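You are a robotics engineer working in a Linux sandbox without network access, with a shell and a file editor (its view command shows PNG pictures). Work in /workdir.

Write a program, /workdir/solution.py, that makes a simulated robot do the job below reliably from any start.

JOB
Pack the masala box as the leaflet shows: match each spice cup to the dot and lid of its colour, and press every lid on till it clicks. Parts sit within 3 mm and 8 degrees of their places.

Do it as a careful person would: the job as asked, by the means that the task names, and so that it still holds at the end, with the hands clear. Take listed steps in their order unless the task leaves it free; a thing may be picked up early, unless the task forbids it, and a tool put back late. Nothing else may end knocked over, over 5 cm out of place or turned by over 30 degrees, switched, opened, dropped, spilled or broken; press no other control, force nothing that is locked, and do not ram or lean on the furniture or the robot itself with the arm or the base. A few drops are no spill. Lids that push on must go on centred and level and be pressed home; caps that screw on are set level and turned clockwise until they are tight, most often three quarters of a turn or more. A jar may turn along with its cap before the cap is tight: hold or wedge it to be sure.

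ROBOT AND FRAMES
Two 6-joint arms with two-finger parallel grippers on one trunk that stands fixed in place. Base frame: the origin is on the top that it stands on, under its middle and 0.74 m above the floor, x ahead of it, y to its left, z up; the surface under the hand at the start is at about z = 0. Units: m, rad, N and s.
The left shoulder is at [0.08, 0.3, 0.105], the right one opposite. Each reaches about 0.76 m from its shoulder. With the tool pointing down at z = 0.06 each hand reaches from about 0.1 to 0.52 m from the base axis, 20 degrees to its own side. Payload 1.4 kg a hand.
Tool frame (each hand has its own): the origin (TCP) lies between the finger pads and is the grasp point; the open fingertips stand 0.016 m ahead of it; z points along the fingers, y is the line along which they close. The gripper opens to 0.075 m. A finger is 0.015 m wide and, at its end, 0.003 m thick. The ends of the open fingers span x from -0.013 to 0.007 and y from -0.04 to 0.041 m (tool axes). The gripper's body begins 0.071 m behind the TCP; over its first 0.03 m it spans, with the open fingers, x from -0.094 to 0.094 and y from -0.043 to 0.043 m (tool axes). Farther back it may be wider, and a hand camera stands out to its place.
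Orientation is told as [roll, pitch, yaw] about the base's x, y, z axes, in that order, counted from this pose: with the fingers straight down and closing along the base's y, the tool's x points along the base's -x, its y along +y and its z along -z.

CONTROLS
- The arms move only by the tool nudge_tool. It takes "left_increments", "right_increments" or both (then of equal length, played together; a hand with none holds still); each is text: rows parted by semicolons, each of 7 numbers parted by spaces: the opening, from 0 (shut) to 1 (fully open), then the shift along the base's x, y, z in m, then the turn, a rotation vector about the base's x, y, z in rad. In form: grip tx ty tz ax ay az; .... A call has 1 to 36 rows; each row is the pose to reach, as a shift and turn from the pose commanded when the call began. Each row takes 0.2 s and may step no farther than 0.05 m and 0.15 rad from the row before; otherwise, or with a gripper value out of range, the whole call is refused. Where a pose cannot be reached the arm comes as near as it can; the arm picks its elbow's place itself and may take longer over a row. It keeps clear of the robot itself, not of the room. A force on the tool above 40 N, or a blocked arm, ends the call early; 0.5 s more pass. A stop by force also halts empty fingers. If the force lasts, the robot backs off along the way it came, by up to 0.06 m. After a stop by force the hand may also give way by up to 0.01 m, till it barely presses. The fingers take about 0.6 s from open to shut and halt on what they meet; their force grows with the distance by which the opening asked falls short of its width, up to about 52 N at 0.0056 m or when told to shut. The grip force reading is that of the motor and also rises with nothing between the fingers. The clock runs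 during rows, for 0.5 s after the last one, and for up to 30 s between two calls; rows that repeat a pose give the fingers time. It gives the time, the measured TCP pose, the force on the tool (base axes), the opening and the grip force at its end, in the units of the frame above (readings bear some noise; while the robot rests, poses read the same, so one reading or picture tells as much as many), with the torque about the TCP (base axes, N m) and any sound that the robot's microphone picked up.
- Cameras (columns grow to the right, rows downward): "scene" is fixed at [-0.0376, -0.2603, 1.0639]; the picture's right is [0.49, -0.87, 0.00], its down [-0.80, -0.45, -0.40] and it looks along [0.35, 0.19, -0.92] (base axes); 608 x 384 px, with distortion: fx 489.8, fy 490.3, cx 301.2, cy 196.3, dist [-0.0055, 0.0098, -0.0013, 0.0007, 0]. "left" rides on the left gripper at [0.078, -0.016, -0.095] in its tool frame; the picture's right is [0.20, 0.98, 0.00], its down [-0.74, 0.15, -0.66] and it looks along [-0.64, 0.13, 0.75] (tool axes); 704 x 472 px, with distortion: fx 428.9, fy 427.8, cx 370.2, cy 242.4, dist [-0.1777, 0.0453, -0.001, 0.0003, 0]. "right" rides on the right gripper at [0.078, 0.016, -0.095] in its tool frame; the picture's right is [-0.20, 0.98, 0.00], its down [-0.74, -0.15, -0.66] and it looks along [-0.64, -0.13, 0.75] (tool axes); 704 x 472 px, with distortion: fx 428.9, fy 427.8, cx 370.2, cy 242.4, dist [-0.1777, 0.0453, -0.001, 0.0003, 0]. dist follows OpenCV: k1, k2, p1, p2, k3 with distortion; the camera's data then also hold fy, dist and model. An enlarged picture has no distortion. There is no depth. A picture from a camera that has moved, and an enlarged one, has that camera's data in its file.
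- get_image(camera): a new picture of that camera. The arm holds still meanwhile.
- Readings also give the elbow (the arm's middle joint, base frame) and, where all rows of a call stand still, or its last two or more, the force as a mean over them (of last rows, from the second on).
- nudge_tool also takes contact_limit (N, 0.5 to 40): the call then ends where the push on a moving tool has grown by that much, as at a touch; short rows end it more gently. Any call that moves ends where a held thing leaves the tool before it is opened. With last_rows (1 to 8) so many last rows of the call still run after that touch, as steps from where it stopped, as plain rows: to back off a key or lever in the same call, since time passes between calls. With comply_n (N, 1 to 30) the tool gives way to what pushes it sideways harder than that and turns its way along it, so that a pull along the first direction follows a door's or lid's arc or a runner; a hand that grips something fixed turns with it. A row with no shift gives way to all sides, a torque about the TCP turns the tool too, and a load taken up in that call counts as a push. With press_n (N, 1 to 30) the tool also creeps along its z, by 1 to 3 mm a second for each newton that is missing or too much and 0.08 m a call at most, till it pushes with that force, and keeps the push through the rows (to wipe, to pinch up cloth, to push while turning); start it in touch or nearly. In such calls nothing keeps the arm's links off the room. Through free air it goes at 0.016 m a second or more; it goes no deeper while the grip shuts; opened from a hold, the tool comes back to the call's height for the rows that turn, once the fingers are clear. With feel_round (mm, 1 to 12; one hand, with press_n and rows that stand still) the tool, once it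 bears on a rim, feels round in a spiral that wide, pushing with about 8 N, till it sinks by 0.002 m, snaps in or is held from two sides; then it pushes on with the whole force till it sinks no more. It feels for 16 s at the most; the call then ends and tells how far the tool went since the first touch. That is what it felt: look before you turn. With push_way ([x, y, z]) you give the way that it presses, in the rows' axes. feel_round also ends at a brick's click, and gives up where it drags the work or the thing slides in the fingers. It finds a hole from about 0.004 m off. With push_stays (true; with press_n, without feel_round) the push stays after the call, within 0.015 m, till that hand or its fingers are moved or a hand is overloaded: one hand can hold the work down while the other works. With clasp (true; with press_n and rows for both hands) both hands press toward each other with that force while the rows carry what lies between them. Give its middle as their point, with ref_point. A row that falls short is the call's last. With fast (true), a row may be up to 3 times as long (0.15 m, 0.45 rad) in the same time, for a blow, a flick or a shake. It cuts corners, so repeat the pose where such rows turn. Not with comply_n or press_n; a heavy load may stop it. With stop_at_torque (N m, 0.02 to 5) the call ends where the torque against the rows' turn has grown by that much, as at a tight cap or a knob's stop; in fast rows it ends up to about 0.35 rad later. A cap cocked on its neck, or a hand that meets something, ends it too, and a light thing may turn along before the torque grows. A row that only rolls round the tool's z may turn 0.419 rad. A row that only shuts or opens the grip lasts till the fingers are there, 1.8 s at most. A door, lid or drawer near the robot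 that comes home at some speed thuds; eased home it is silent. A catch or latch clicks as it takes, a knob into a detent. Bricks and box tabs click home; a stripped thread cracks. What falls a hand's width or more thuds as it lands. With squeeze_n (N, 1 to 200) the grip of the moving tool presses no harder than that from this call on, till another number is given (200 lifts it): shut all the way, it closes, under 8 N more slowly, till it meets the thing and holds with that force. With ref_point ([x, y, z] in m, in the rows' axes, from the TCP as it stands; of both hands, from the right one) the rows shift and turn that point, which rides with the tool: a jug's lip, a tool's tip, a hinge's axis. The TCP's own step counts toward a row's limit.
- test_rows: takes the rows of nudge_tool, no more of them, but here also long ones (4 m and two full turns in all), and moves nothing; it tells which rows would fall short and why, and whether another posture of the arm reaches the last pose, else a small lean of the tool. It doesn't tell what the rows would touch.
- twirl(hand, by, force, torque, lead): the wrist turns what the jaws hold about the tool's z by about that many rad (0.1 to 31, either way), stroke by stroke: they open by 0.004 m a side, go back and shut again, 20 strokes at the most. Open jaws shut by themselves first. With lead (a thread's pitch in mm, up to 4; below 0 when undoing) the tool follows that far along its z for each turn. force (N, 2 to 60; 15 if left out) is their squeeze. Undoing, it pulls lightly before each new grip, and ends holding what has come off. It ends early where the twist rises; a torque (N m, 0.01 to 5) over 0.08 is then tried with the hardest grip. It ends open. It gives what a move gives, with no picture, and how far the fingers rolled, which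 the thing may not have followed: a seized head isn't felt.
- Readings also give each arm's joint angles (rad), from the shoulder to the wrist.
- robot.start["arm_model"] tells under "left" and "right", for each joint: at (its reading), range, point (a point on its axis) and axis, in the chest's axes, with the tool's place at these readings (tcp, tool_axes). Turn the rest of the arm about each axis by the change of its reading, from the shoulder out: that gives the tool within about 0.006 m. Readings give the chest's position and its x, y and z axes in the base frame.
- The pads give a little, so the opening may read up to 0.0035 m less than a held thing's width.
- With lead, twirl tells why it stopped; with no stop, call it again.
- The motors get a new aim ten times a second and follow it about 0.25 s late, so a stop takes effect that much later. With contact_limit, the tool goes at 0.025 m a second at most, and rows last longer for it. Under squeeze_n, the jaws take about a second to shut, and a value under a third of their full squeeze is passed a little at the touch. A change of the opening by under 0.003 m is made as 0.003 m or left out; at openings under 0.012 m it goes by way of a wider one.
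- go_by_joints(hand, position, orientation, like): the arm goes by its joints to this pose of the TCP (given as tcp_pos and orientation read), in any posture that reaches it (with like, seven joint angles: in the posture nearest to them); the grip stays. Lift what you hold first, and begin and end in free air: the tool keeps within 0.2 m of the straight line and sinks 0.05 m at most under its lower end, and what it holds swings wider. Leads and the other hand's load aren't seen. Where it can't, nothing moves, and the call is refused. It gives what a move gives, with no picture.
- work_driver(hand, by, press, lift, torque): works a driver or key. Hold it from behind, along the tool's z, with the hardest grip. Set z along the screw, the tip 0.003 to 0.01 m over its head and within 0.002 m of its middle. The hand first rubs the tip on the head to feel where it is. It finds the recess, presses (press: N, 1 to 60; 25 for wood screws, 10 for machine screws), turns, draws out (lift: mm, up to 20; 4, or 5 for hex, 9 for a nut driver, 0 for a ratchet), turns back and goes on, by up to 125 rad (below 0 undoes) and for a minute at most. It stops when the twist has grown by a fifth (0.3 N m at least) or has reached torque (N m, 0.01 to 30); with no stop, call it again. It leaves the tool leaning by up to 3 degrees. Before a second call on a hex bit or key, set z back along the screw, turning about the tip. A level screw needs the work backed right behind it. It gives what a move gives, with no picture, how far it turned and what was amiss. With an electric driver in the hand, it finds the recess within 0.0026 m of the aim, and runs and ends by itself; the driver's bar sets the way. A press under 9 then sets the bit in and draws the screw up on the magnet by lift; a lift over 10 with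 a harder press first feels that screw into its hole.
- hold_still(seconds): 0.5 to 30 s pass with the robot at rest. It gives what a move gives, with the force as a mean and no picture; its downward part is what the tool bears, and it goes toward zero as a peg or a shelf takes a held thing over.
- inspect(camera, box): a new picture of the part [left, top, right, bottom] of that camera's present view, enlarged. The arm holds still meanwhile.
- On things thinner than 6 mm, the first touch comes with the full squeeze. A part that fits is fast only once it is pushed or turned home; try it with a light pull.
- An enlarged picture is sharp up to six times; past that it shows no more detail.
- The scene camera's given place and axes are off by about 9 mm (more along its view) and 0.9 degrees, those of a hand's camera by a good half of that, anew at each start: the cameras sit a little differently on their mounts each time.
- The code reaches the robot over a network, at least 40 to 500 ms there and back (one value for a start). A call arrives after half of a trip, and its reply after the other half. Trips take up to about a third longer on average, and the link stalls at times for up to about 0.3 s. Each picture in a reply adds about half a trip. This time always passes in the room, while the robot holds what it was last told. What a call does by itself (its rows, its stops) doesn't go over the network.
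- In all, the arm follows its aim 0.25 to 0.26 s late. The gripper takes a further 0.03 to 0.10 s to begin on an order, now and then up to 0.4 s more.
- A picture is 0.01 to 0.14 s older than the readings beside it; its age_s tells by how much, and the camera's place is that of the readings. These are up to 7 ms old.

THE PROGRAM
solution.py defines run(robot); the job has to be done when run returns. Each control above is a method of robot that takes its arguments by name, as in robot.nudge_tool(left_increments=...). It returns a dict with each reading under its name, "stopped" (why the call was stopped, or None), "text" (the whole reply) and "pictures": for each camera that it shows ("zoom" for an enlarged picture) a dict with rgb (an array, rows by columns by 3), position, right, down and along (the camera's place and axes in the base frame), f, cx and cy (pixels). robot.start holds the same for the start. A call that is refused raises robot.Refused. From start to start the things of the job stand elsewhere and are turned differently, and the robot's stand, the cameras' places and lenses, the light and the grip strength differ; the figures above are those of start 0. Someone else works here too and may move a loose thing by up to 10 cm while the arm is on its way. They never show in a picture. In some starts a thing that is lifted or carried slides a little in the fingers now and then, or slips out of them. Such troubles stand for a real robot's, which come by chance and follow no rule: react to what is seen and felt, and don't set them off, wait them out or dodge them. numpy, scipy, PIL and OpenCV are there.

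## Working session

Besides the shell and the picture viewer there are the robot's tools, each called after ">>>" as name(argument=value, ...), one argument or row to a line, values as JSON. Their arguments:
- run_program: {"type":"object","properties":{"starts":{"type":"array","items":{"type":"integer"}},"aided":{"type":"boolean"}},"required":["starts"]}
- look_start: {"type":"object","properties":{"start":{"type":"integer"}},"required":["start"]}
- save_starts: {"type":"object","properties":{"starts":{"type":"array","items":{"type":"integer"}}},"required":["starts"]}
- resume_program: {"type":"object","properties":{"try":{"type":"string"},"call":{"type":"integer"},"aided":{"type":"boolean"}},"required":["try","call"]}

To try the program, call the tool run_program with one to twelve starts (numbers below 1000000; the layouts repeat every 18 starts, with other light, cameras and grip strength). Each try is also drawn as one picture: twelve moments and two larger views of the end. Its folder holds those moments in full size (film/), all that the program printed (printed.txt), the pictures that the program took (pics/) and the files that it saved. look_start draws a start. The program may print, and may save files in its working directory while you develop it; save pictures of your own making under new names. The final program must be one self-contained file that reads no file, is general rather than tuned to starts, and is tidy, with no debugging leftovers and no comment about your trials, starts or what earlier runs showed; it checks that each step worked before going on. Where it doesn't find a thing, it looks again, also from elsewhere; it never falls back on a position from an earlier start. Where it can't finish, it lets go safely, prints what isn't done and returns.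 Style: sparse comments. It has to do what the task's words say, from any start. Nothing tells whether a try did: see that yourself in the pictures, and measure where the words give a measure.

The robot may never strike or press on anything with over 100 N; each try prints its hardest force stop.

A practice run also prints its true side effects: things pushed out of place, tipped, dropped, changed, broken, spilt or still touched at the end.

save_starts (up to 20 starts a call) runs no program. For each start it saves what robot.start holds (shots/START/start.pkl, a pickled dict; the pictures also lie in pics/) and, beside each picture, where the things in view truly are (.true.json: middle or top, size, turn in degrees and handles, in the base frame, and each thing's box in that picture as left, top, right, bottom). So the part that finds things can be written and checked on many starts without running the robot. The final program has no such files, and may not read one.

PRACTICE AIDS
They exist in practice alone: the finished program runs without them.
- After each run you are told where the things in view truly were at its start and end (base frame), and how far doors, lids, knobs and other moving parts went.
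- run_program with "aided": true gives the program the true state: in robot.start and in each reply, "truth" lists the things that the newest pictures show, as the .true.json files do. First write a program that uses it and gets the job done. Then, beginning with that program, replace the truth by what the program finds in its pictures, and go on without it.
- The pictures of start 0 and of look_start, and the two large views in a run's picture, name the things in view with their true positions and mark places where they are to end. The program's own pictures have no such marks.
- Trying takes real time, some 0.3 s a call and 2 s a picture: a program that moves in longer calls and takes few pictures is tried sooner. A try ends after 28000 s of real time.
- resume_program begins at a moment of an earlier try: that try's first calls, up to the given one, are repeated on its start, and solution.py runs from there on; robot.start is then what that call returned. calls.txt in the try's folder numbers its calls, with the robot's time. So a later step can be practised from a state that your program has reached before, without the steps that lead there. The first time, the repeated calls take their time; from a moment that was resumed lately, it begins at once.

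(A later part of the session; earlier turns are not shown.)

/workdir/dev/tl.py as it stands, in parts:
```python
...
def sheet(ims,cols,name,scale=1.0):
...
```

```bash
cd /workdir; ls; ls dev runs; wc -l dev/*.py; cat dev/kin.py dev/cam.py
```

```text
dev
pics
runs
shots
solution.py
start0
tmp
dev:
a1.py
a2.py
a3.py
a4.py
a5.py
a6.py
boxes.py
cam.py
dry.py
e1.py
e2.py
e3.py
e4.py
explib.py
fit0.py
fit1.py
kin.py
mk.sh
tl.py

runs:
002_start6
003_start6
004_start9
005_start8
006_start12
007_start0
007_start11
008_start10
008_start13
008_start15
008_start2
008_start3
008_start4
008_start5
008_start8
   53 dev/a1.py
   19 dev/a2.py
   16 dev/a3.py
   56 dev/a4.py
   48 dev/a5.py
   15 dev/a6.py
    1 dev/boxes.py
   34 dev/cam.py
    5 dev/dry.py
   21 dev/e1.py
   29 dev/e2.py
   16 dev/e3.py
   75 dev/e4.py
   42 dev/explib.py
   23 dev/fit0.py
   45 dev/fit1.py
  106 dev/kin.py
   12 dev/tl.py
  616 total
import numpy as np
import cv2
from scipy.spatial.transform import Rotation

SIDE = {'left': 1.0, 'right': -1.0}
DOWN = np.diag([-1.0, 1.0, -1.0])
UP = np.array([0.0, 0.0, 1.0])
Q_LOW = np.array([-2.583, -1.535, 0.035, -1.535, 0.035, -2.059])
Q_HIGH = np.array([3.019, 2.059, 3.054, 1.535, 3.106, 2.059])
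UPPER, FORE, FORE_BEND = 0.264, float(np.hypot(0.245, 0.06)), float(np.arctan2(0.06, 0.245))
WRIST, HAND = 0.074, np.array([-0.044, 0.0, -0.1663])


def rx(a):
    c, s = np.cos(a), np.sin(a)
    return np.array([[1, 0, 0], [0, c, -s], [0, s, c]])


def ry(a):
    c, s = np.cos(a), np.sin(a)
    return np.array([[c, 0, s], [0, 1, 0], [-s, 0, c]])


def rz(a):
    c, s = np.cos(a), np.sin(a)
    return np.array([[c, -s, 0], [s, c, 0], [0, 0, 1]])


def rot(v):
    return cv2.Rodrigues(np.array(v, float))[0]


def rotvec(R):
    return Rotation.from_matrix(R).as_rotvec()


def pose(R, p):
    T = np.eye(4)
    T[:3, :3], T[:3, 3] = R, p
    return T


def inv(T):
    return pose(T[:3, :3].T, -T[:3, :3].T @ T[:3, 3])


def apply(T, pts):
    return np.asarray(pts) @ T[:3, :3].T + T[:3, 3]


def unit(v):
    return np.asarray(v, float) / max(np.linalg.norm(v), 1e-12)


def tool_axes(yaw, pitch):
    return rz(yaw) @ ry(-pitch) @ DOWN


def fk(hand, q):
    s = SIDE[hand]
    R0 = rz(-s * q[0])
    base = np.array([0.06, 0.3 * s, 0.105])
    shoulder = base + R0 @ [0.02, 0, 0]
    R1 = R0 @ ry(q[1])
    elbow = shoulder + R1 @ [0, 0, UPPER]
    R2 = R1 @ ry(q[2] - np.pi / 2)
    wrist = elbow + R2 @ [0.245, 0, 0.06]
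    R3 = R2 @ ry(q[3] - np.pi / 2)
    centre = wrist + R3 @ [0, 0, -WRIST]
    R4 = R3 @ rx(s * (q[4] - np.pi / 2))
    R5 = R4 @ rz(s * q[5])
    return pose(R5 @ DOWN, centre + R5 @ HAND)


def ik(hand, T):
    s = SIDE[hand]
    R = T[:3, :3] @ DOWN
    w = T[:3, 3] - R @ HAND - [0.06, 0.3 * s, 0.105]
    yaw = np.arctan2(w[1], w[0])
    M = rz(-yaw) @ R
    roll = np.arcsin(np.clip(-M[1, 2], -1, 1))
    pitch = np.arctan2(M[0, 2], M[2, 2])
    spin = np.arctan2(M[1, 0], M[1, 1])
    r = np.hypot(w[0], w[1]) - 0.02 + WRIST * np.sin(pitch)
    h = w[2] + WRIST * np.cos(pitch)
    d = np.hypot(r, h)
    if d > UPPER + FORE - 1e-4 or d < 0.05:
        return None
    q1 = np.arctan2(r, h) - np.arccos((d * d + UPPER ** 2 - FORE ** 2) / (2 * d * UPPER))
    q2 = np.arccos((d * d - UPPER ** 2 - FORE ** 2) / (2 * UPPER * FORE)) + FORE_BEND
    return np.array([-s * yaw, q1, q2, pitch - q1 - q2 + np.pi, np.pi / 2 + s * roll, s * spin])


def margin(hand, T):
    q = ik(hand, T)
    if q is None:
        return -1.0
    return min((q - Q_LOW).min(), (Q_HIGH - q).min(), (q[2] - FORE_BEND - 0.3) * 0.5)


def read_pose(r, hand):
    return pose(Rotation.from_euler('xyz', r[hand + '_orientation']).as_matrix() @ DOWN, r[hand + '_tcp_pos'])


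def read_q(r, hand):
    return np.delete(np.array(r[hand + '_joint angles'], float), 2)


class View:
    def __init__(self, pic):
        self.rgb = np.ascontiguousarray(pic['rgb'])
        u, _, vt = np.linalg.svd(np.array([pic['right'], pic['down'], pic['along']], float).T)
        self.T = pose(u @ vt, pic['position'])
        self.f = np.array([pic['f'], pic.get('fy', pic['f'])], float)
        self.c = np.array([pic['cx'], pic['cy']], float)
        self.dist = np.array(pic['dist'] if pic.get('dist') is not None else np.zeros(5), float)
        self.h, self.w = self.rgb.shape[:2]

    def pixels(self, pts):
        z = np.maximum(pts[..., 2], 1e-3)
        x, y = pts[..., 0] / z, pts[..., 1] / z
        k1, k2, p1, p2, k3 = self.dist
        r2 = np.minimum(x * x + y * y, 4.0)
        g = 1 + r2 * (k1 + r2 * (k2 + r2 * k3))
        u = x * g + 2 * p1 * x * y + p2 * (r2 + 2 * x * x)
        v = y * g + 2 * p2 * x * y + p1 * (r2 + 2 * y * y)
        return np.stack([u, v], -1) * self.f + self.c

    def project(self, pts):
        return self.pixels(apply(inv(self.T), pts))

    def rays(self, px):
        K = np.array([[self.f[0], 0, self.c[0]], [0, self.f[1], self.c[1]], [0, 0, 1]])
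        stop = (cv2.TERM_CRITERIA_COUNT, 20, 0)
        n = cv2.undistortPointsIter(np.array(px, float).reshape(-1, 1, 2), K, self.dist, None, None, stop)
        return np.c_[n.reshape(-1, 2), np.ones(len(n))]

    def on_plane(self, px, z):
        d = self.rays(px) @ self.T[:3, :3].T
        return self.T[:3, 3] + d * ((z - self.T[2, 3]) / d[:, 2])[:, None]
```

```bash
cd /workdir; cat dev/fit0.py dev/fit1.py dev/explib.py dev/tl.py dev/mk.sh dev/e4.py
```

```text
def features(rgb):
    g = np.log(cv2.GaussianBlur(rgb.astype(np.float32), (0, 0), 0.7) + 20)
    return np.dstack([g.mean(2), 1.3 * (g[..., 0] - g[..., 1]), 1.3 * (g[..., 1] - g[..., 2])])

def sample(img, px):
    px = px.astype(np.float32)
    return cv2.remap(img, px[..., 0], px[..., 1], cv2.INTER_LINEAR, borderMode=cv2.BORDER_REPLICATE)

def find_edges(img, px, normal, sigma):
    step = 0.5 if sigma < 2 else 1.0
    s = np.arange(-np.ceil(2.5 * sigma) - 2, np.ceil(2.5 * sigma) + 2.01, step)
    line = px[:, None] + normal[:, None] * s[:, None]
    side = 1.5 * normal[:, None, ::-1] * [1, -1]
    prof = (sample(img, line) + sample(img, line + side) + sample(img, line - side)) / 3
    k = int(round(1 / step))
    e = np.linalg.norm(prof[:, 2 * k:] - prof[:, :-2 * k], axis=-1)
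    s = s[k + 1:-k - 1]
    a, b, c = e[:, :-2], e[:, 1:-1], e[:, 2:]
    gain = b / (b + 0.12) * (b >= a) * (b > c)
    i = np.argmax(gain * np.exp(-0.5 * (s / sigma) ** 2), 1)
    n = np.arange(len(px))
    shift = 0.5 * (a - c)[n, i] / np.minimum((a - 2 * b + c)[n, i], -1e-6)
    return s[i] + step * np.clip(shift, -1, 1), gain[n, i]
def hidden(pts, eye, solids, grow=0.0):
    """Which points are out of the eye's sight; a solid is (origin, axis, radius, bottom, top, hollow)."""
    if not len(solids):
        return np.zeros(len(pts), bool)
    S = np.asarray(solids)
    rel, d = pts[:, None] - S[:, :3], eye - pts
    pz, dz = (rel * S[:, 3:6]).sum(-1), d @ S[:, 3:6].T + 1e-12
    a = np.maximum((d * d).sum(-1)[:, None] - dz ** 2, 1e-12)
    b = (rel * d[:, None]).sum(-1) - pz * dz
    disc = b * b - a * ((rel * rel).sum(-1) - pz ** 2 - (S[:, 6] + grow) ** 2)
    root = np.sqrt(np.maximum(disc, 0))
    t0, t1 = (-b - root) / a, (-b + root) / a
    u0, u1 = (S[:, 7] - grow - pz) / dz, (S[:, 8] + grow - pz) / dz
    lo, hi = np.maximum(np.minimum(u0, u1), 0), np.minimum(np.maximum(u0, u1), 1)
    wall = ((t0 > lo) & (t0 < hi)) | ((t1 > lo) & (t1 < hi))
    return ((disc > 0) & np.where(S[:, 9] > 0, wall, np.maximum(t0, lo) < np.minimum(t1, hi))).any(1)

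def outline(circles,sides,solids,T,eye,n=60):
    e=apply(inv(T),eye); P=[];D=[]
    a=np.arange(n)*2*np.pi/n
    for r,z,*c in circles:
        c=c or (0,0)
        P.append(np.c_[c[0]+r*np.cos(a),c[1]+r*np.sin(a),np.full(n,z)]); D.append(np.c_[-np.sin(a),np.cos(a),0*a])
    for r,z0,z1 in sides:
        for s in (1,-1):
            b=np.arctan2(e[1],e[0])+s*np.arccos(min(1,r/np.hypot(*e[:2])))
            z=np.linspace(z0,z1,10)[1:-1]; P.append(np.c_[0*z+r*np.cos(b),0*z+r*np.sin(b),z]); D.append(np.tile(UP,(8,1)))
    P=np.vstack(P);D=np.vstack(D)
    ok=~hidden(P,e,[[0,0,0,0,0,1,*s,0][:10] for s in solids],-0.0002)
    return P[ok],D[ok]

def fit(v,F,model,T,sigmas,w=(3,3,3,100,100,100)):
    T0=T.copy()
    for sg in sigmas:
        P,D=outline(*model,T,v.T[:3,3]); P=apply(T,P); D=D@T[:3,:3].T
        px=v.project(P); ok=(px>3).all(1)&(px<[v.w-3,v.h-3]).all(1); P,D,px=P[ok],D[ok],px[ok]
        d=v.project(P+1e-4*D)-px; n=d[:,::-1]*[1,-1]; n/=np.linalg.norm(n,axis=1)[:,None]
        s,g=find_edges(F,px,n,sg)
        G=np.stack([((v.project(P+1e-5*e)-px)*n).sum(1)/1e-5 for e in np.eye(3)],1)
        J=np.c_[np.cross(P-T[:3,3],G),G]; x=np.zeros(6)
        for _ in range(5):
            W=g/(1+((s-J@x)/(0.5*sg))**2)
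            x=np.linalg.solve(J.T@(J*W[:,None])+np.diag(np.square(w))*sg**2,J.T@(W*s))
        T=pose(rot(x[:3])@T[:3,:3],T[:3,3]+x[3:])
    return T,np.median(abs(s)),px
import pickle, time
class Exp:
    def __init__(s, robot):
        s.robot=robot; s.r=robot.start; s.grip={'left':1,'right':1}; s.log=[]
    def T(s,h): return read_pose(s.r,h)
    def go(s,h,T,grip=None,step=0.035,hold=0,**kw):
        if grip is not None: s.grip[h]=grip
        A=s.T(h); d=T[:3,3]-A[:3,3]; v=rotvec(T[:3,:3]@A[:3,:3].T)
        n=int(min(36-hold,max(1,np.ceil(np.linalg.norm(d)/step),np.ceil(np.linalg.norm(v)/0.12))))
        R=[[s.grip[h],*(d*k/n),*(v*k/n)] for k in range(1,n+1)]
        R+=[R[-1]]*hold
        s.r=s.robot.nudge_tool(**{h+'_increments':'; '.join(' '.join('%.5f'%x for x in r) for r in R)},**kw)
        ex=[l for l in s.r['text'].split('\n') if not l.startswith(('left_','right_','chest','clock')) and 'joints allow' not in l]
        if ex or s.r['stopped']: print('  !',s.r['stopped'],ex)
        return s.r
    def rel(s,h,d,**kw):
        T=s.T(h).copy(); T[:3,3]+=d
        return s.go(h,T,**kw)
    def snap(s,h,tag='',box=None):
        r=s.robot.get_image(camera=h) if box is None else s.robot.inspect(camera=h,box=box)
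        p=r['pictures'][h if box is None else 'zoom']
        s.log.append(dict(tag=tag,hand=h,pic=p,box=box,r={k:v for k,v in s.r.items() if k not in('pictures',)},truth=r.get('truth')))
        return p
    def save(s):
        pickle.dump(s.log,open('log.pkl','wb'))
    def X(s,h):
        return inv(read_pose(s.robot.start,h))@View(s.robot.start['pictures'][h]).T
    def look(s,h,target,yaw,pitch,dist,roll=0):
        X=s.X(h); R=tool_axes(yaw,pitch)@rx(roll)
        along=R@X[:3,2]
        if True:
            a=R@unit(np.array([0,0,0.04])-X[:3,3]); along=a
        cam=np.array(target)-along*dist
        T=pose(R,cam-R@X[:3,3])
        print('look',h,np.round(T[:3,3],3),'cam',np.round(cam,3),'margin %.2f'%margin(h,T))
        return T
    def zoom(s,h,target,size,tag):
        p=s.snap(h,tag+'_full')
        v=View(p); c=v.project(np.array(target)); d=apply(inv(v.T),target)[2]
        w=size/d*v.f[0]/2; hh=w*472/704
        b=[max(0,c[0]-w),max(0,c[1]-hh),min(704,c[0]+w),min(472,c[1]+hh)]
        s.snap(h,tag,box=[int(x) for x in b])
import sys,os,pickle,glob,json
exec(open('/workdir/dev/kin.py').read()); exec(open('/workdir/dev/cam.py').read())
from scipy.optimize import least_squares
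np.set_printoptions(precision=4,suppress=True,linewidth=170)
def sheet(ims,cols,name,scale=1.0):
    ims=[cv2.resize(np.ascontiguousarray(i[...,::-1]),None,fx=scale,fy=scale,interpolation=cv2.INTER_AREA if scale<1 else cv2.INTER_CUBIC) for i in ims]
    h=max(i.shape[0] for i in ims);w=max(i.shape[1] for i in ims)
    rows=(len(ims)+cols-1)//cols
    S=np.zeros((rows*h,cols*w,3),np.uint8)
    for k,i in enumerate(ims):
        S[k//cols*h:k//cols*h+i.shape[0],k%cols*w:k%cols*w+i.shape[1]]=i
    cv2.imwrite('/workdir/tmp/'+name+'.png',S)
#!/bin/bash
cd /workdir/dev; cat kin.py cam.py explib.py "$@" > ../solution.py
FINGER=np.array([[0.016,-0.004,0.003],[0,-0.020,0.006],[-0.012,-0.030,0.008],[-0.032,-0.052,0.017],[-0.048,-0.096,0.027]])
def hull(w):
    P=[[x,s*(w/2+t*k),z] for z,xb,t in FINGER for x in (0.007,xb) for s in (1,-1) for k in (0,1)]
    return np.array(P+[[0.095,0,-0.11],[0.084,0,-0.094],[-0.12,0,-0.15],[-0.13,0,-0.2]])
H=hull(0.075)
def wristco(h,T):
    R=T[:3,:3]@DOWN; w=T[:3,3]-R@HAND-[0.06,0.3*SIDE[h],0]
    az=np.arctan2(w[1],w[0]); e=Rotation.from_matrix(rz(-az)@R).as_euler('ZYX')
    return np.r_[np.hypot(*w[:2]),az,w[2],e]
def fromco(h,c):
    R=rz(c[1]+c[3])@ry(c[4])@rx(c[5])
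    return pose(R@DOWN,[0.06+c[0]*np.cos(c[1]),0.3*SIDE[h]+c[0]*np.sin(c[1]),c[2]]+R@HAND)
def run(robot):
    e=Exp(robot); cmd={}; J=[]
    X0={'left':pose(rot([-0.5992,-0.4877,1.3036]),[0.078,-0.016,-0.095]),'right':pose(rot([-0.5148,-0.6326,1.69]),[0.078,0.016,-0.095])}
    seen={}
    def note(r):
        for t in r.get('truth') or []: seen[(t['name'],tuple(t['centre']))]=t
    note(robot.start)
    sp=[t for t in seen.values() if t['name']=='spice spoon']
    s0=robot.start['pictures']['scene']['position']
    BOX={}
    box=np.array(BOXES[min(BOXES,key=lambda k:min(np.abs(np.array(k)-t['centre'][:2]).sum() for t in seen.values() if t['name']=='masala box lid'))])
    def ok(h,T,zmin):
        P=apply(T,H)
        return margin(h,T)>0.06 and P[:,2].min()>zmin and (P[:,0]-0.52*np.minimum(P[:,2],0.27)).max()<box[0]+0.09 and P[:,0].min()>0.12
    def travel(h,T):
        qa,qb=ik(h,cmd[h]),ik(h,T)
        a,b=wristco(h,cmd[h]),wristco(h,T)
        for f in (lambda u:fromco(h,a+(b-a)*u),lambda u:fk(h,qa+(qb-qa)*u)):
            if min(margin(h,f(u)) for u in np.linspace(0,1,9)[1:])>0.01: break
        S=[f(u) for u in np.linspace(0,1,11)]
        n=int(np.ceil(max(max(np.linalg.norm(p[:3,3]-q[:3,3])/0.045,np.linalg.norm(rotvec(p[:3,:3]@q[:3,:3].T))/0.14) for p,q in zip(S,S[1:]))*10))
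        n=min(max(n,1),36); C=cmd[h]
        R=[[1,*(f(k/n)[:3,3]-C[:3,3]),*rotvec(f(k/n)[:3,:3]@C[:3,:3].T)] for k in range(1,n+1)]
        e.r=robot.nudge_tool(**{h+'_increments':'; '.join(' '.join('%.5f'%x for x in r) for r in R)})
        ex=[l for l in e.r['text'].split('\n') if not l.startswith(('left_','right_','chest','clock')) and 'joints allow' not in l]
        if ex or e.r['stopped']: print('  !',e.r['stopped'],ex)
        cmd[h]=T; r1=e.r; e.r=robot.hold_still(seconds=0.5)
        J.append((h,ik(h,f((n-1)/n)),qb,ik(h,read_pose(r1,h)),ik(h,read_pose(e.r,h)),read_q(e.r,h),e.r[h+'_ft_force']))
    def aim(h,target,dist,slant,zmin,spin=None):
        ray=X0[h][:3,:3]@unit([0,-0.17,1]); out=[]
        az=np.arctan2(target[1]-0.3*SIDE[h],target[0]-0.06); q0=ik(h,cmd[h])
        for yaw in np.arange(-1.75,1.8,0.25):
            for p in np.arange(-0.4,0.7,0.1):
              for roll in (0,0.2,-0.2):
               for k in (1,0.85,1.15,1.4):
                R=tool_axes(az+yaw,p)@rx(roll); a=R@ray
                T=pose(R,target-a*dist*k-R@X0[h][:3,3])
                if ok(h,T,zmin): out.append((abs(np.arccos(-a[2])-slant)+abs(k-1)+0.3*abs(roll)+(0.05*np.abs(ik(h,T)-q0).max() if spin is None else abs(yaw-spin)*0.5),len(out),T,np.arccos(-a[2]),k))
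        if not out: print('no view',h,target); return False
        c,_,T,sl,k=min(out)
        travel(h,T); return True
    for h in SIDE:
        T=e.T(h); p=T[:3,3]; az=np.arctan2(p[1]-0.3*SIDE[h],p[0]-0.06)
        T=pose(tool_axes(az,0.2),p+[0,0,0.04]); 
        e.r=robot.go_by_joints(hand=h,position=list(T[:3,3]),orientation=list(Rotation.from_matrix(T[:3,:3]@DOWN).as_euler('xyz'))); cmd[h]=T
    def park(h): travel(h,pose(tool_axes(0.7*SIDE[h],0.15),[0.26,0.47*SIDE[h],0.17]))
    park('left')
    for h in ['right','left']:
        for dx,dy in [(-0.17,-0.3),(0.02,-0.3),(-0.17,-0.08),(-0.17,0.12),(0.02,0.15),(0.02,0.33),(-0.17,0.33)]:
            t=box+[dx,dy,0.02]
            if (t[1]>0)==(h=='left') and aim(h,t,0.33,0.45,0.125): e.snap(h,'survey')
        for spin in (-1.2,0,1.2):
            if aim(h,box+[0,0,0.02],0.22,0.6,0.09,spin): e.snap(h,'box')
        for l in e.log: note(l)
        mine=[t for t in seen.values() if (t['centre'][1]>0)==(h=='left') and t['name'] not in('masala box','spice parts board')]
        mine.sort(key=lambda t:-t['tilt']-20*('salt' in t['name'] or 'must' in t['name'] or 'box' in t['name'] or 'spoon' in t['name']))
        for t in sorted(mine[:5],key=lambda t:t['centre'][1]):
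            if aim(h,np.array(t['centre']),0.2 if 'box' not in t['name'] else 0.25,0.7,0.115 if h=='right' else 0.085): e.snap(h,'near '+t['name'])
        park(h)
    e.log.append(dict(tag='meta',J=J,box=box,things=list(seen.values())))
    for l in e.log:
        if 'pic' in l: l['pic']=dict(l['pic'],rgb=cv2.imencode('.png',l['pic']['rgb'])[1])
    e.save()
```

```bash
cd /workdir; cat > dev/load.py <<'E'
exec(open('/workdir/dev/tl.py').read())
def load(run):
    L=pickle.load(open('/workdir/runs/%s/log.pkl'%run,'rb'))
    meta=L[-1] if L[-1]['tag']=='meta' else None
    L=[l for l in L if 'pic' in l]
    for l in L:
        if l['pic']['rgb'].ndim<3: l['pic']['rgb']=cv2.imdecode(l['pic']['rgb'],1)
    return L,meta
RUNS=sorted(os.path.basename(p) for p in glob.glob('/workdir/runs/00[78]*'))
E
cat > /tmp/v.py <<'E'
exec(open('/workdir/dev/load.py').read())
for r in RUNS:
    L,m=load(r); print(r,len(L),[l['hand'][0]+':'+l['tag'][:14] for l in L])
    ims=[]
    for i,l in enumerate(L):
        im=l['pic']['rgb'].copy(); cv2.putText(im,'%d %s %s'%(i,l['hand'],l['tag']),(5,25),0,0.8,(255,0,255),2); ims.append(im)
    sheet(ims,5,r,0.5)
E
python3 /tmp/v.py
```

```text
007_start0 23 ['r:survey', 'r:survey', 'r:survey', 'r:box', 'r:box', 'r:box', 'r:near spice spo', 'r:near spice cup', 'r:near masala bo', 'r:near spice cup', 'r:near spice cup', 'l:survey', 'l:survey', 'l:survey', 'l:survey', 'l:box', 'l:box', 'l:box', 'l:near salt cup', 'l:near spice cup', 'l:near mustard c', 'l:near coriander', 'l:near chilli cu']
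007_start11 23 ['r:survey', 'r:survey', 'r:survey', 'r:survey', 'r:survey', 'r:box', 'r:box', 'r:box', 'r:near masala bo', 'r:near spice spo', 'r:near spice cup', 'r:near spice cup', 'r:near salt cup', 'l:survey', 'l:survey', 'l:box', 'l:box', 'l:box', 'l:near coriander', 'l:near fennel cu', 'l:near mustard c', 'l:near spice cup', 'l:near chilli cu']
008_start10 23 ['r:survey', 'r:survey', 'r:survey', 'r:survey', 'r:survey', 'r:box', 'r:box', 'r:box', 'r:near masala bo', 'r:near spice spo', 'r:near spice cup', 'r:near spice cup', 'r:near salt cup', 'l:survey', 'l:survey', 'l:box', 'l:box', 'l:box', 'l:near turmeric ', 'l:near chilli cu', 'l:near fennel cu', 'l:near mustard c', 'l:near spice cup']
008_start13 23 ['r:survey', 'r:survey', 'r:survey', 'r:survey', 'r:survey', 'r:box', 'r:box', 'r:box', 'r:near spice spo', 'r:near masala bo', 'r:near spice cup', 'r:near salt cup', 'r:near turmeric ', 'l:survey', 'l:survey', 'l:box', 'l:box', 'l:box', 'l:near fennel cu', 'l:near chilli cu', 'l:near mustard c', 'l:near spice cup', 'l:near spice cup']
008_start15 23 ['r:survey', 'r:survey', 'r:survey', 'r:survey', 'r:survey', 'r:box', 'r:box', 'r:box', 'r:near masala bo', 'r:near spice spo', 'r:near spice cup', 'r:near cumin cup', 'r:near salt cup', 'l:survey', 'l:survey', 'l:box', 'l:box', 'l:box', 'l:near chilli cu', 'l:near coriander', 'l:near mustard c', 'l:near fennel cu', 'l:near spice cup']
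008_start2 19 ['r:survey', 'r:survey', 'r:box', 'r:box', 'r:box', 'r:near spice spo', 'r:near masala bo', 'r:near spice cup', 'l:survey', 'l:survey', 'l:survey', 'l:box', 'l:box', 'l:box', 'l:near salt cup', 'l:near cumin cup', 'l:near mustard c', 'l:near spice cup', 'l:near chilli cu']
008_start3 23 ['r:survey', 'r:survey', 'r:survey', 'r:box', 'r:box', 'r:box', 'r:near masala bo', 'r:near spice cup', 'r:near spice spo', 'r:near spice cup', 'r:near spice cup', 'l:survey', 'l:survey', 'l:survey', 'l:survey', 'l:box', 'l:box', 'l:box', 'l:near spice cup', 'l:near salt cup', 'l:near fennel cu', 'l:near mustard c', 'l:near chilli cu']
008_start4 23 ['r:survey', 'r:survey', 'r:survey', 'r:box', 'r:box', 'r:box', 'r:near masala bo', 'r:near spice spo', 'r:near spice cup', 'r:near spice cup', 'r:near spice cup', 'l:survey', 'l:survey', 'l:survey', 'l:survey', 'l:box', 'l:box', 'l:box', 'l:near salt cup', 'l:near coriander', 'l:near spice cup', 'l:near mustard c', 'l:near spice cup']
008_start5 23 ['r:survey', 'r:survey', 'r:survey', 'r:survey', 'r:box', 'r:box', 'r:box', 'r:near spice cup', 'r:near spice spo', 'r:near masala bo', 'r:near spice cup', 'r:near spice cup', 'l:survey', 'l:survey', 'l:survey', 'l:box', 'l:box', 'l:box', 'l:near turmeric ', 'l:near salt cup', 'l:near fennel cu', 'l:near mustard c', 'l:near chilli cu']
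008_start8 21 ['r:survey', 'r:survey', 'r:box', 'r:box', 'r:box', 'r:near spice spo', 'r:near masala bo', 'r:near spice cup', 'l:survey', 'l:survey', 'l:survey', 'l:survey', 'l:survey', 'l:box', 'l:box', 'l:box', 'l:near spice cup', 'l:near salt cup', 'l:near turmeric ', 'l:near cumin cup', 'l:near mustard c']
```

View /workdir/tmp/007_start0.png

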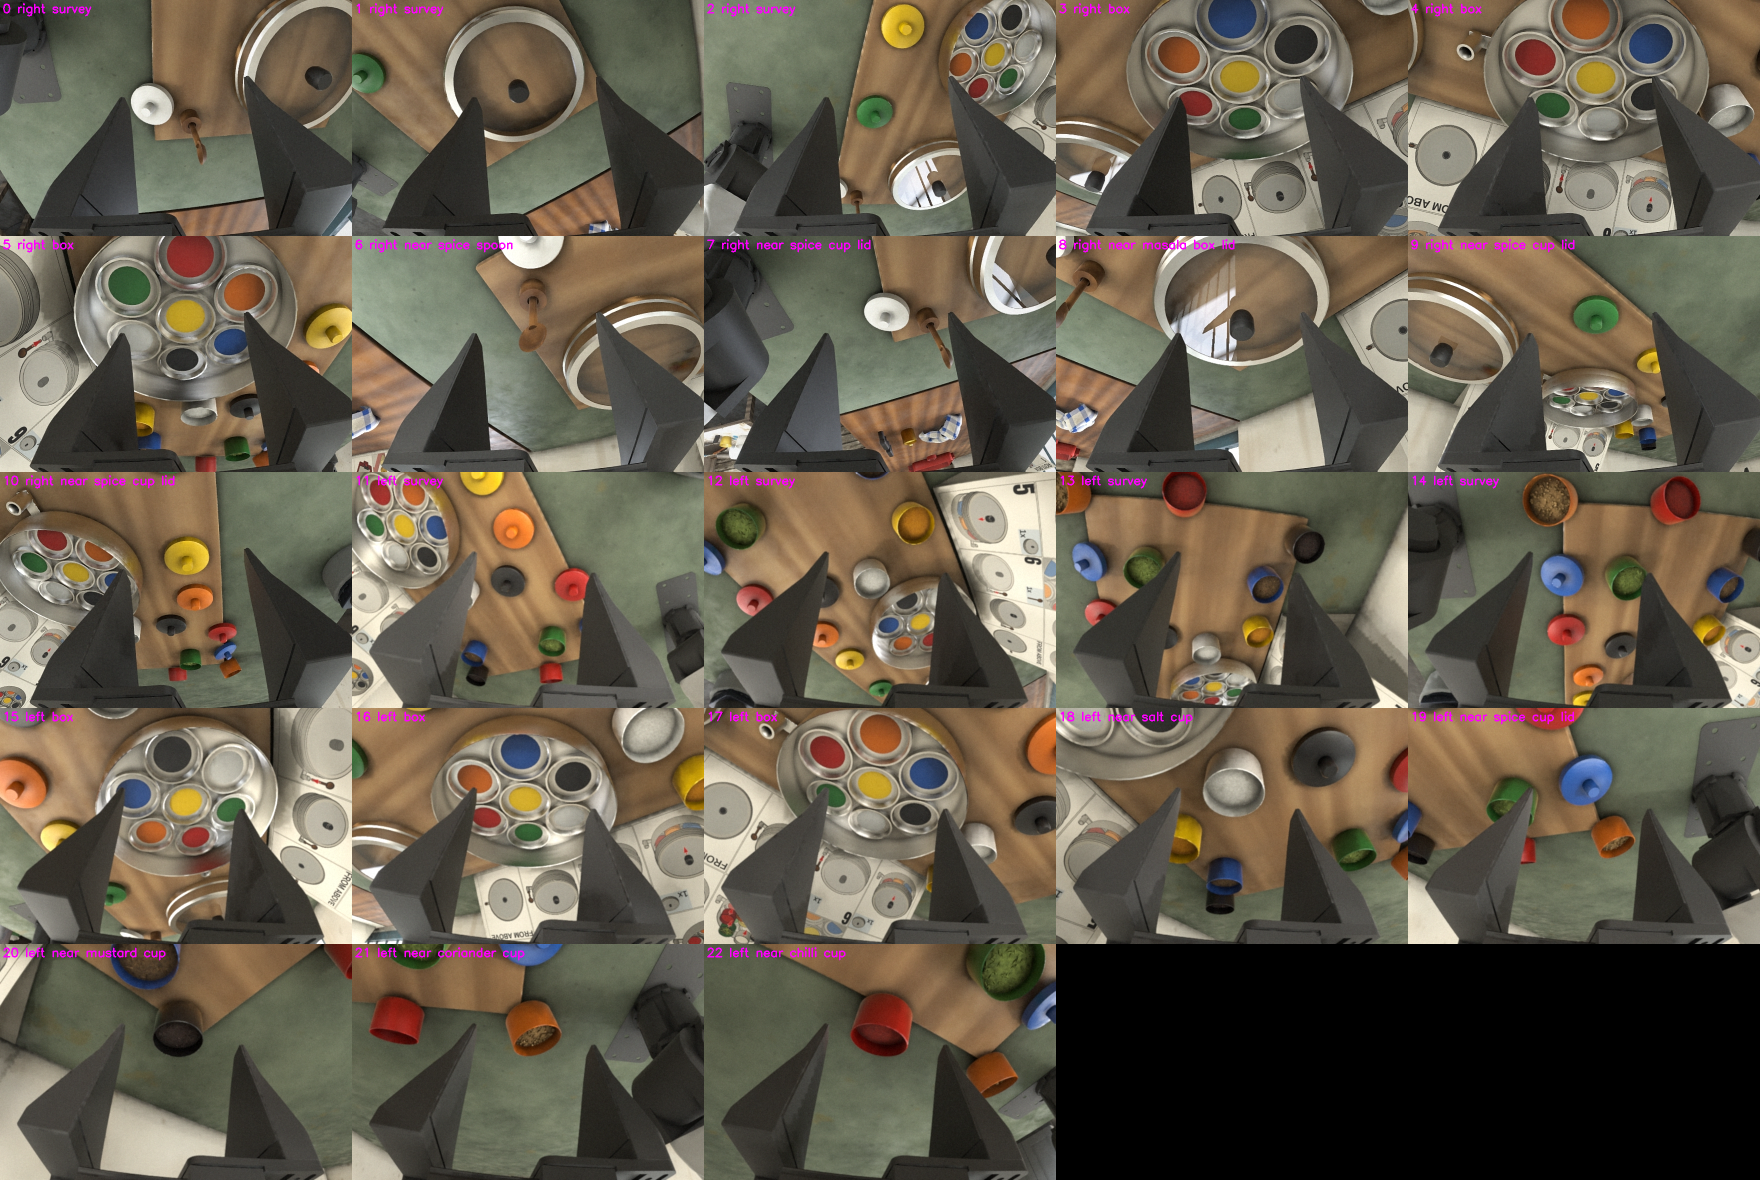

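View /workdir/tmp/008_start10.png

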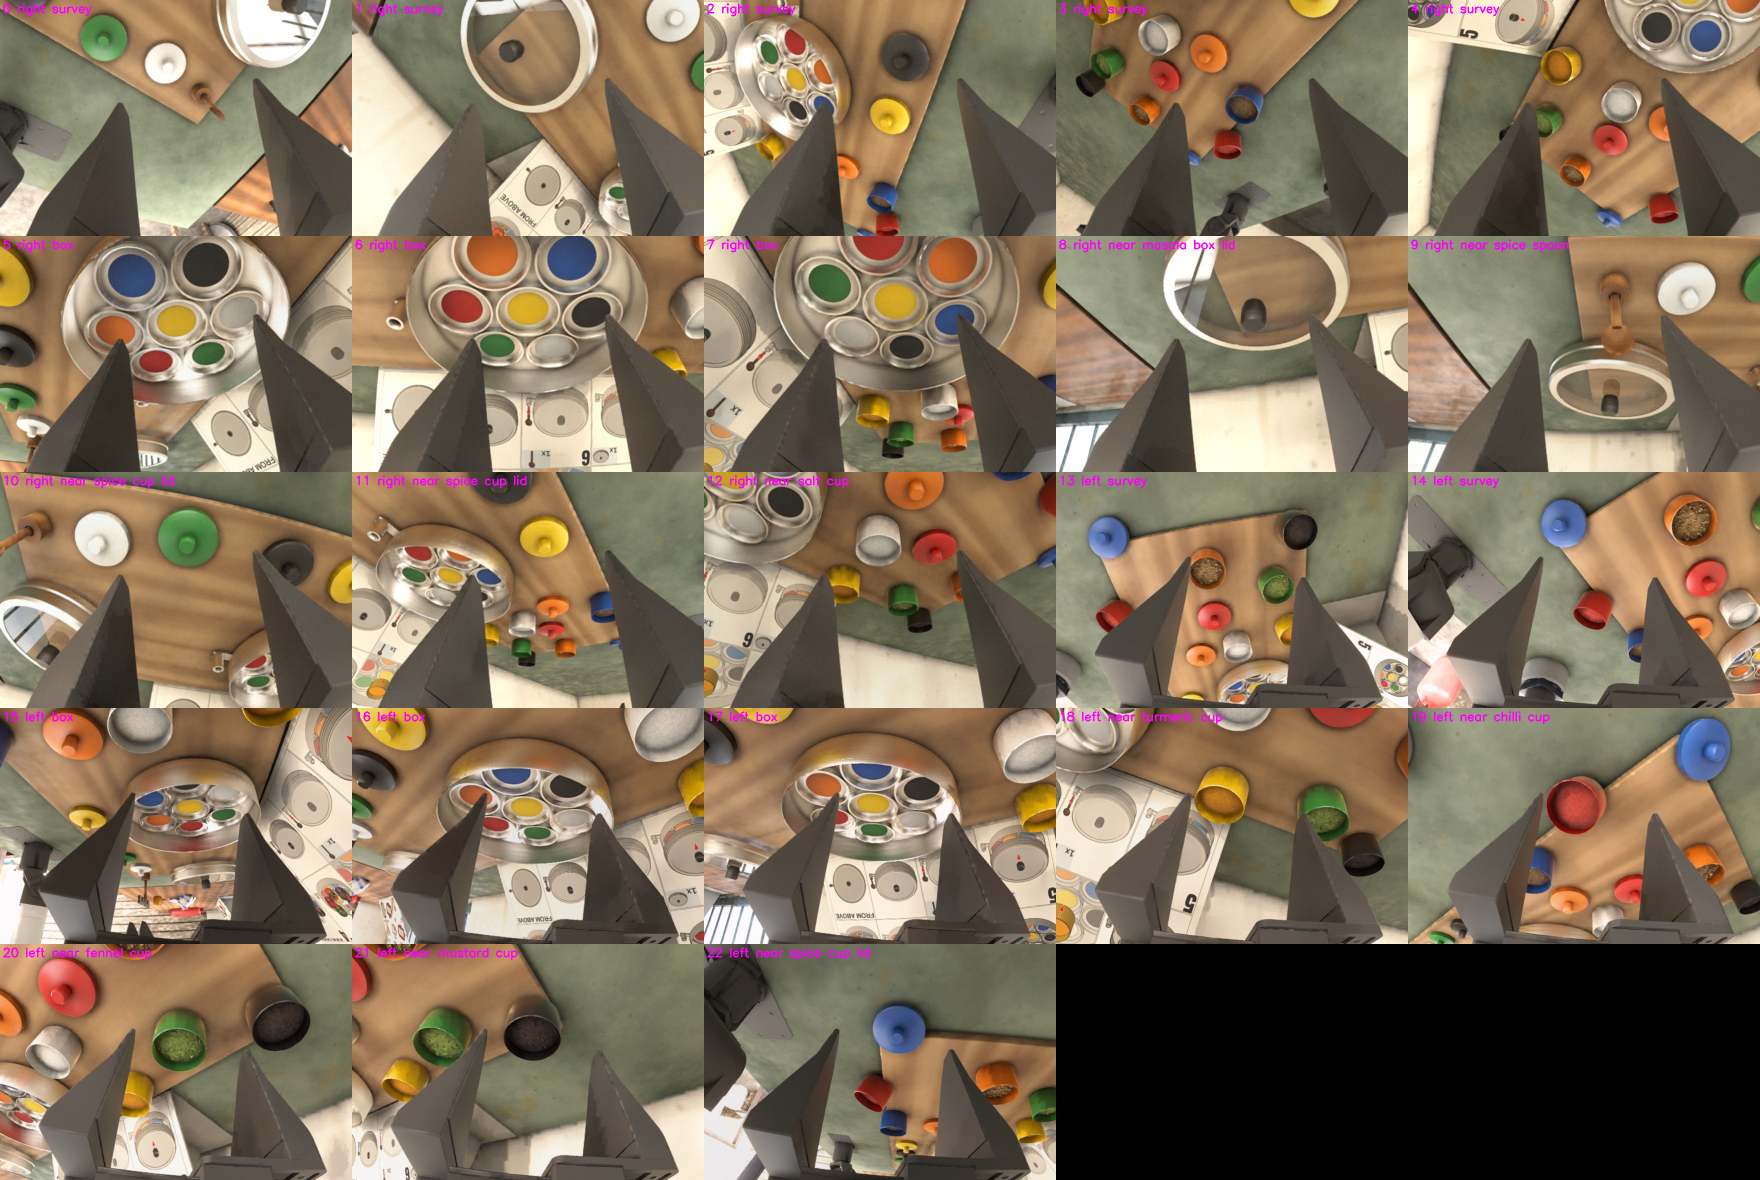

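```bash
cd /workdir; cat > /tmp/v.py <<'E'
exec(open('/workdir/dev/load.py').read())
ims=[]
for r in RUNS:
    L,m=load(r)
    for h,t in (('right','box'),('left','box'),('left','survey')):
        l=[l for l in L if l['hand']==h and l['tag']==t][1]
        im=l['pic']['rgb'].copy(); cv2.putText(im,r+' '+h,(5,25),0,0.8,(255,0,255),2); ims.append(im)
sheet(ims,6,'var',0.42)
L,m=load(RUNS[0])
for t in m['things']: print(t)
E
python3 /tmp/v.py
```

```text
{'name': 'turmeric cup', 'centre': [0.495, 0.119, 0.03], 'size': [0.052, 0.052, 0.036], 'yaw': -111.0, 'tilt': 0, 'foot_top_z': [0.012, 0.048]}
{'name': 'chilli cup', 'centre': [0.354, 0.342, 0.026], 'size': [0.052, 0.052, 0.036], 'yaw': 5.0, 'tilt': 25, 'foot_top_z': [-0.002, 0.055]}
{'name': 'fennel cup', 'centre': [0.303, 0.238, 0.03], 'size': [0.052, 0.052, 0.036], 'yaw': 50.0, 'tilt': 0, 'foot_top_z': [0.012, 0.048]}
{'name': 'salt cup', 'centre': [0.402, 0.075, 0.03], 'size': [0.052, 0.052, 0.036], 'yaw': 14.0, 'tilt': 0, 'foot_top_z': [0.012, 0.048]}
{'name': 'mustard cup', 'centre': [0.534, 0.294, 0.03], 'size': [0.052, 0.052, 0.036], 'yaw': -78.0, 'tilt': 0, 'foot_top_z': [0.012, 0.048]}
{'name': 'cumin cup', 'centre': [0.486, 0.22, 0.03], 'size': [0.052, 0.052, 0.036], 'yaw': 98.0, 'tilt': 0, 'foot_top_z': [0.012, 0.048]}
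{'name': 'coriander cup', 'centre': [0.205, 0.335, 0.025], 'size': [0.052, 0.052, 0.036], 'yaw': 128.0, 'tilt': 21, 'foot_top_z': [-0.004, 0.055]}
{'name': 'spice spoon', 'centre': [0.271, -0.43, 0.059], 'size': [0.025, 0.009, 0.094], 'yaw': -90.0, 'tilt': 0, 'foot_top_z': [0.012, 0.106]}
{'name': 'spice cup lid', 'centre': [0.265, -0.07, 0.025], 'size': [0.058, 0.058, 0.026], 'yaw': -90.0, 'tilt': 0, 'foot_top_z': [0.012, 0.038]}
{'name': 'spice cup lid', 'centre': [0.223, 0.141, 0.025], 'size': [0.058, 0.058, 0.026], 'yaw': -78.0, 'tilt': 0, 'foot_top_z': [0.012, 0.038]}
{'name': 'spice cup lid', 'centre': [0.26, -0.21, 0.025], 'size': [0.058, 0.058, 0.026], 'yaw': -131.0, 'tilt': 0, 'foot_top_z': [0.012, 0.038]}
{'name': 'spice cup lid', 'centre': [0.214, -0.405, 0.024], 'size': [0.058, 0.058, 0.026], 'yaw': -172.0, 'tilt': 24, 'foot_top_z': [-0.001, 0.049]}
{'name': 'spice cup lid', 'centre': [0.32, 0.093, 0.025], 'size': [0.058, 0.058, 0.026], 'yaw': -172.0, 'tilt': 0, 'foot_top_z': [0.012, 0.038]}
{'name': 'spice cup lid', 'centre': [0.214, 0.237, 0.024], 'size': [0.058, 0.058, 0.026], 'yaw': 101.0, 'tilt': 24, 'foot_top_z': [-0.002, 0.05]}
{'name': 'spice cup lid', 'centre': [0.265, 0.018, 0.025], 'size': [0.058, 0.058, 0.026], 'yaw': -90.0, 'tilt': 0, 'foot_top_z': [0.012, 0.038]}
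{'name': 'masala box lid', 'centre': [0.428, -0.35, 0.042], 'size': [0.21, 0.21, 0.06], 'yaw': -90.0, 'tilt': 0, 'foot_top_z': [0.012, 0.072]}
```

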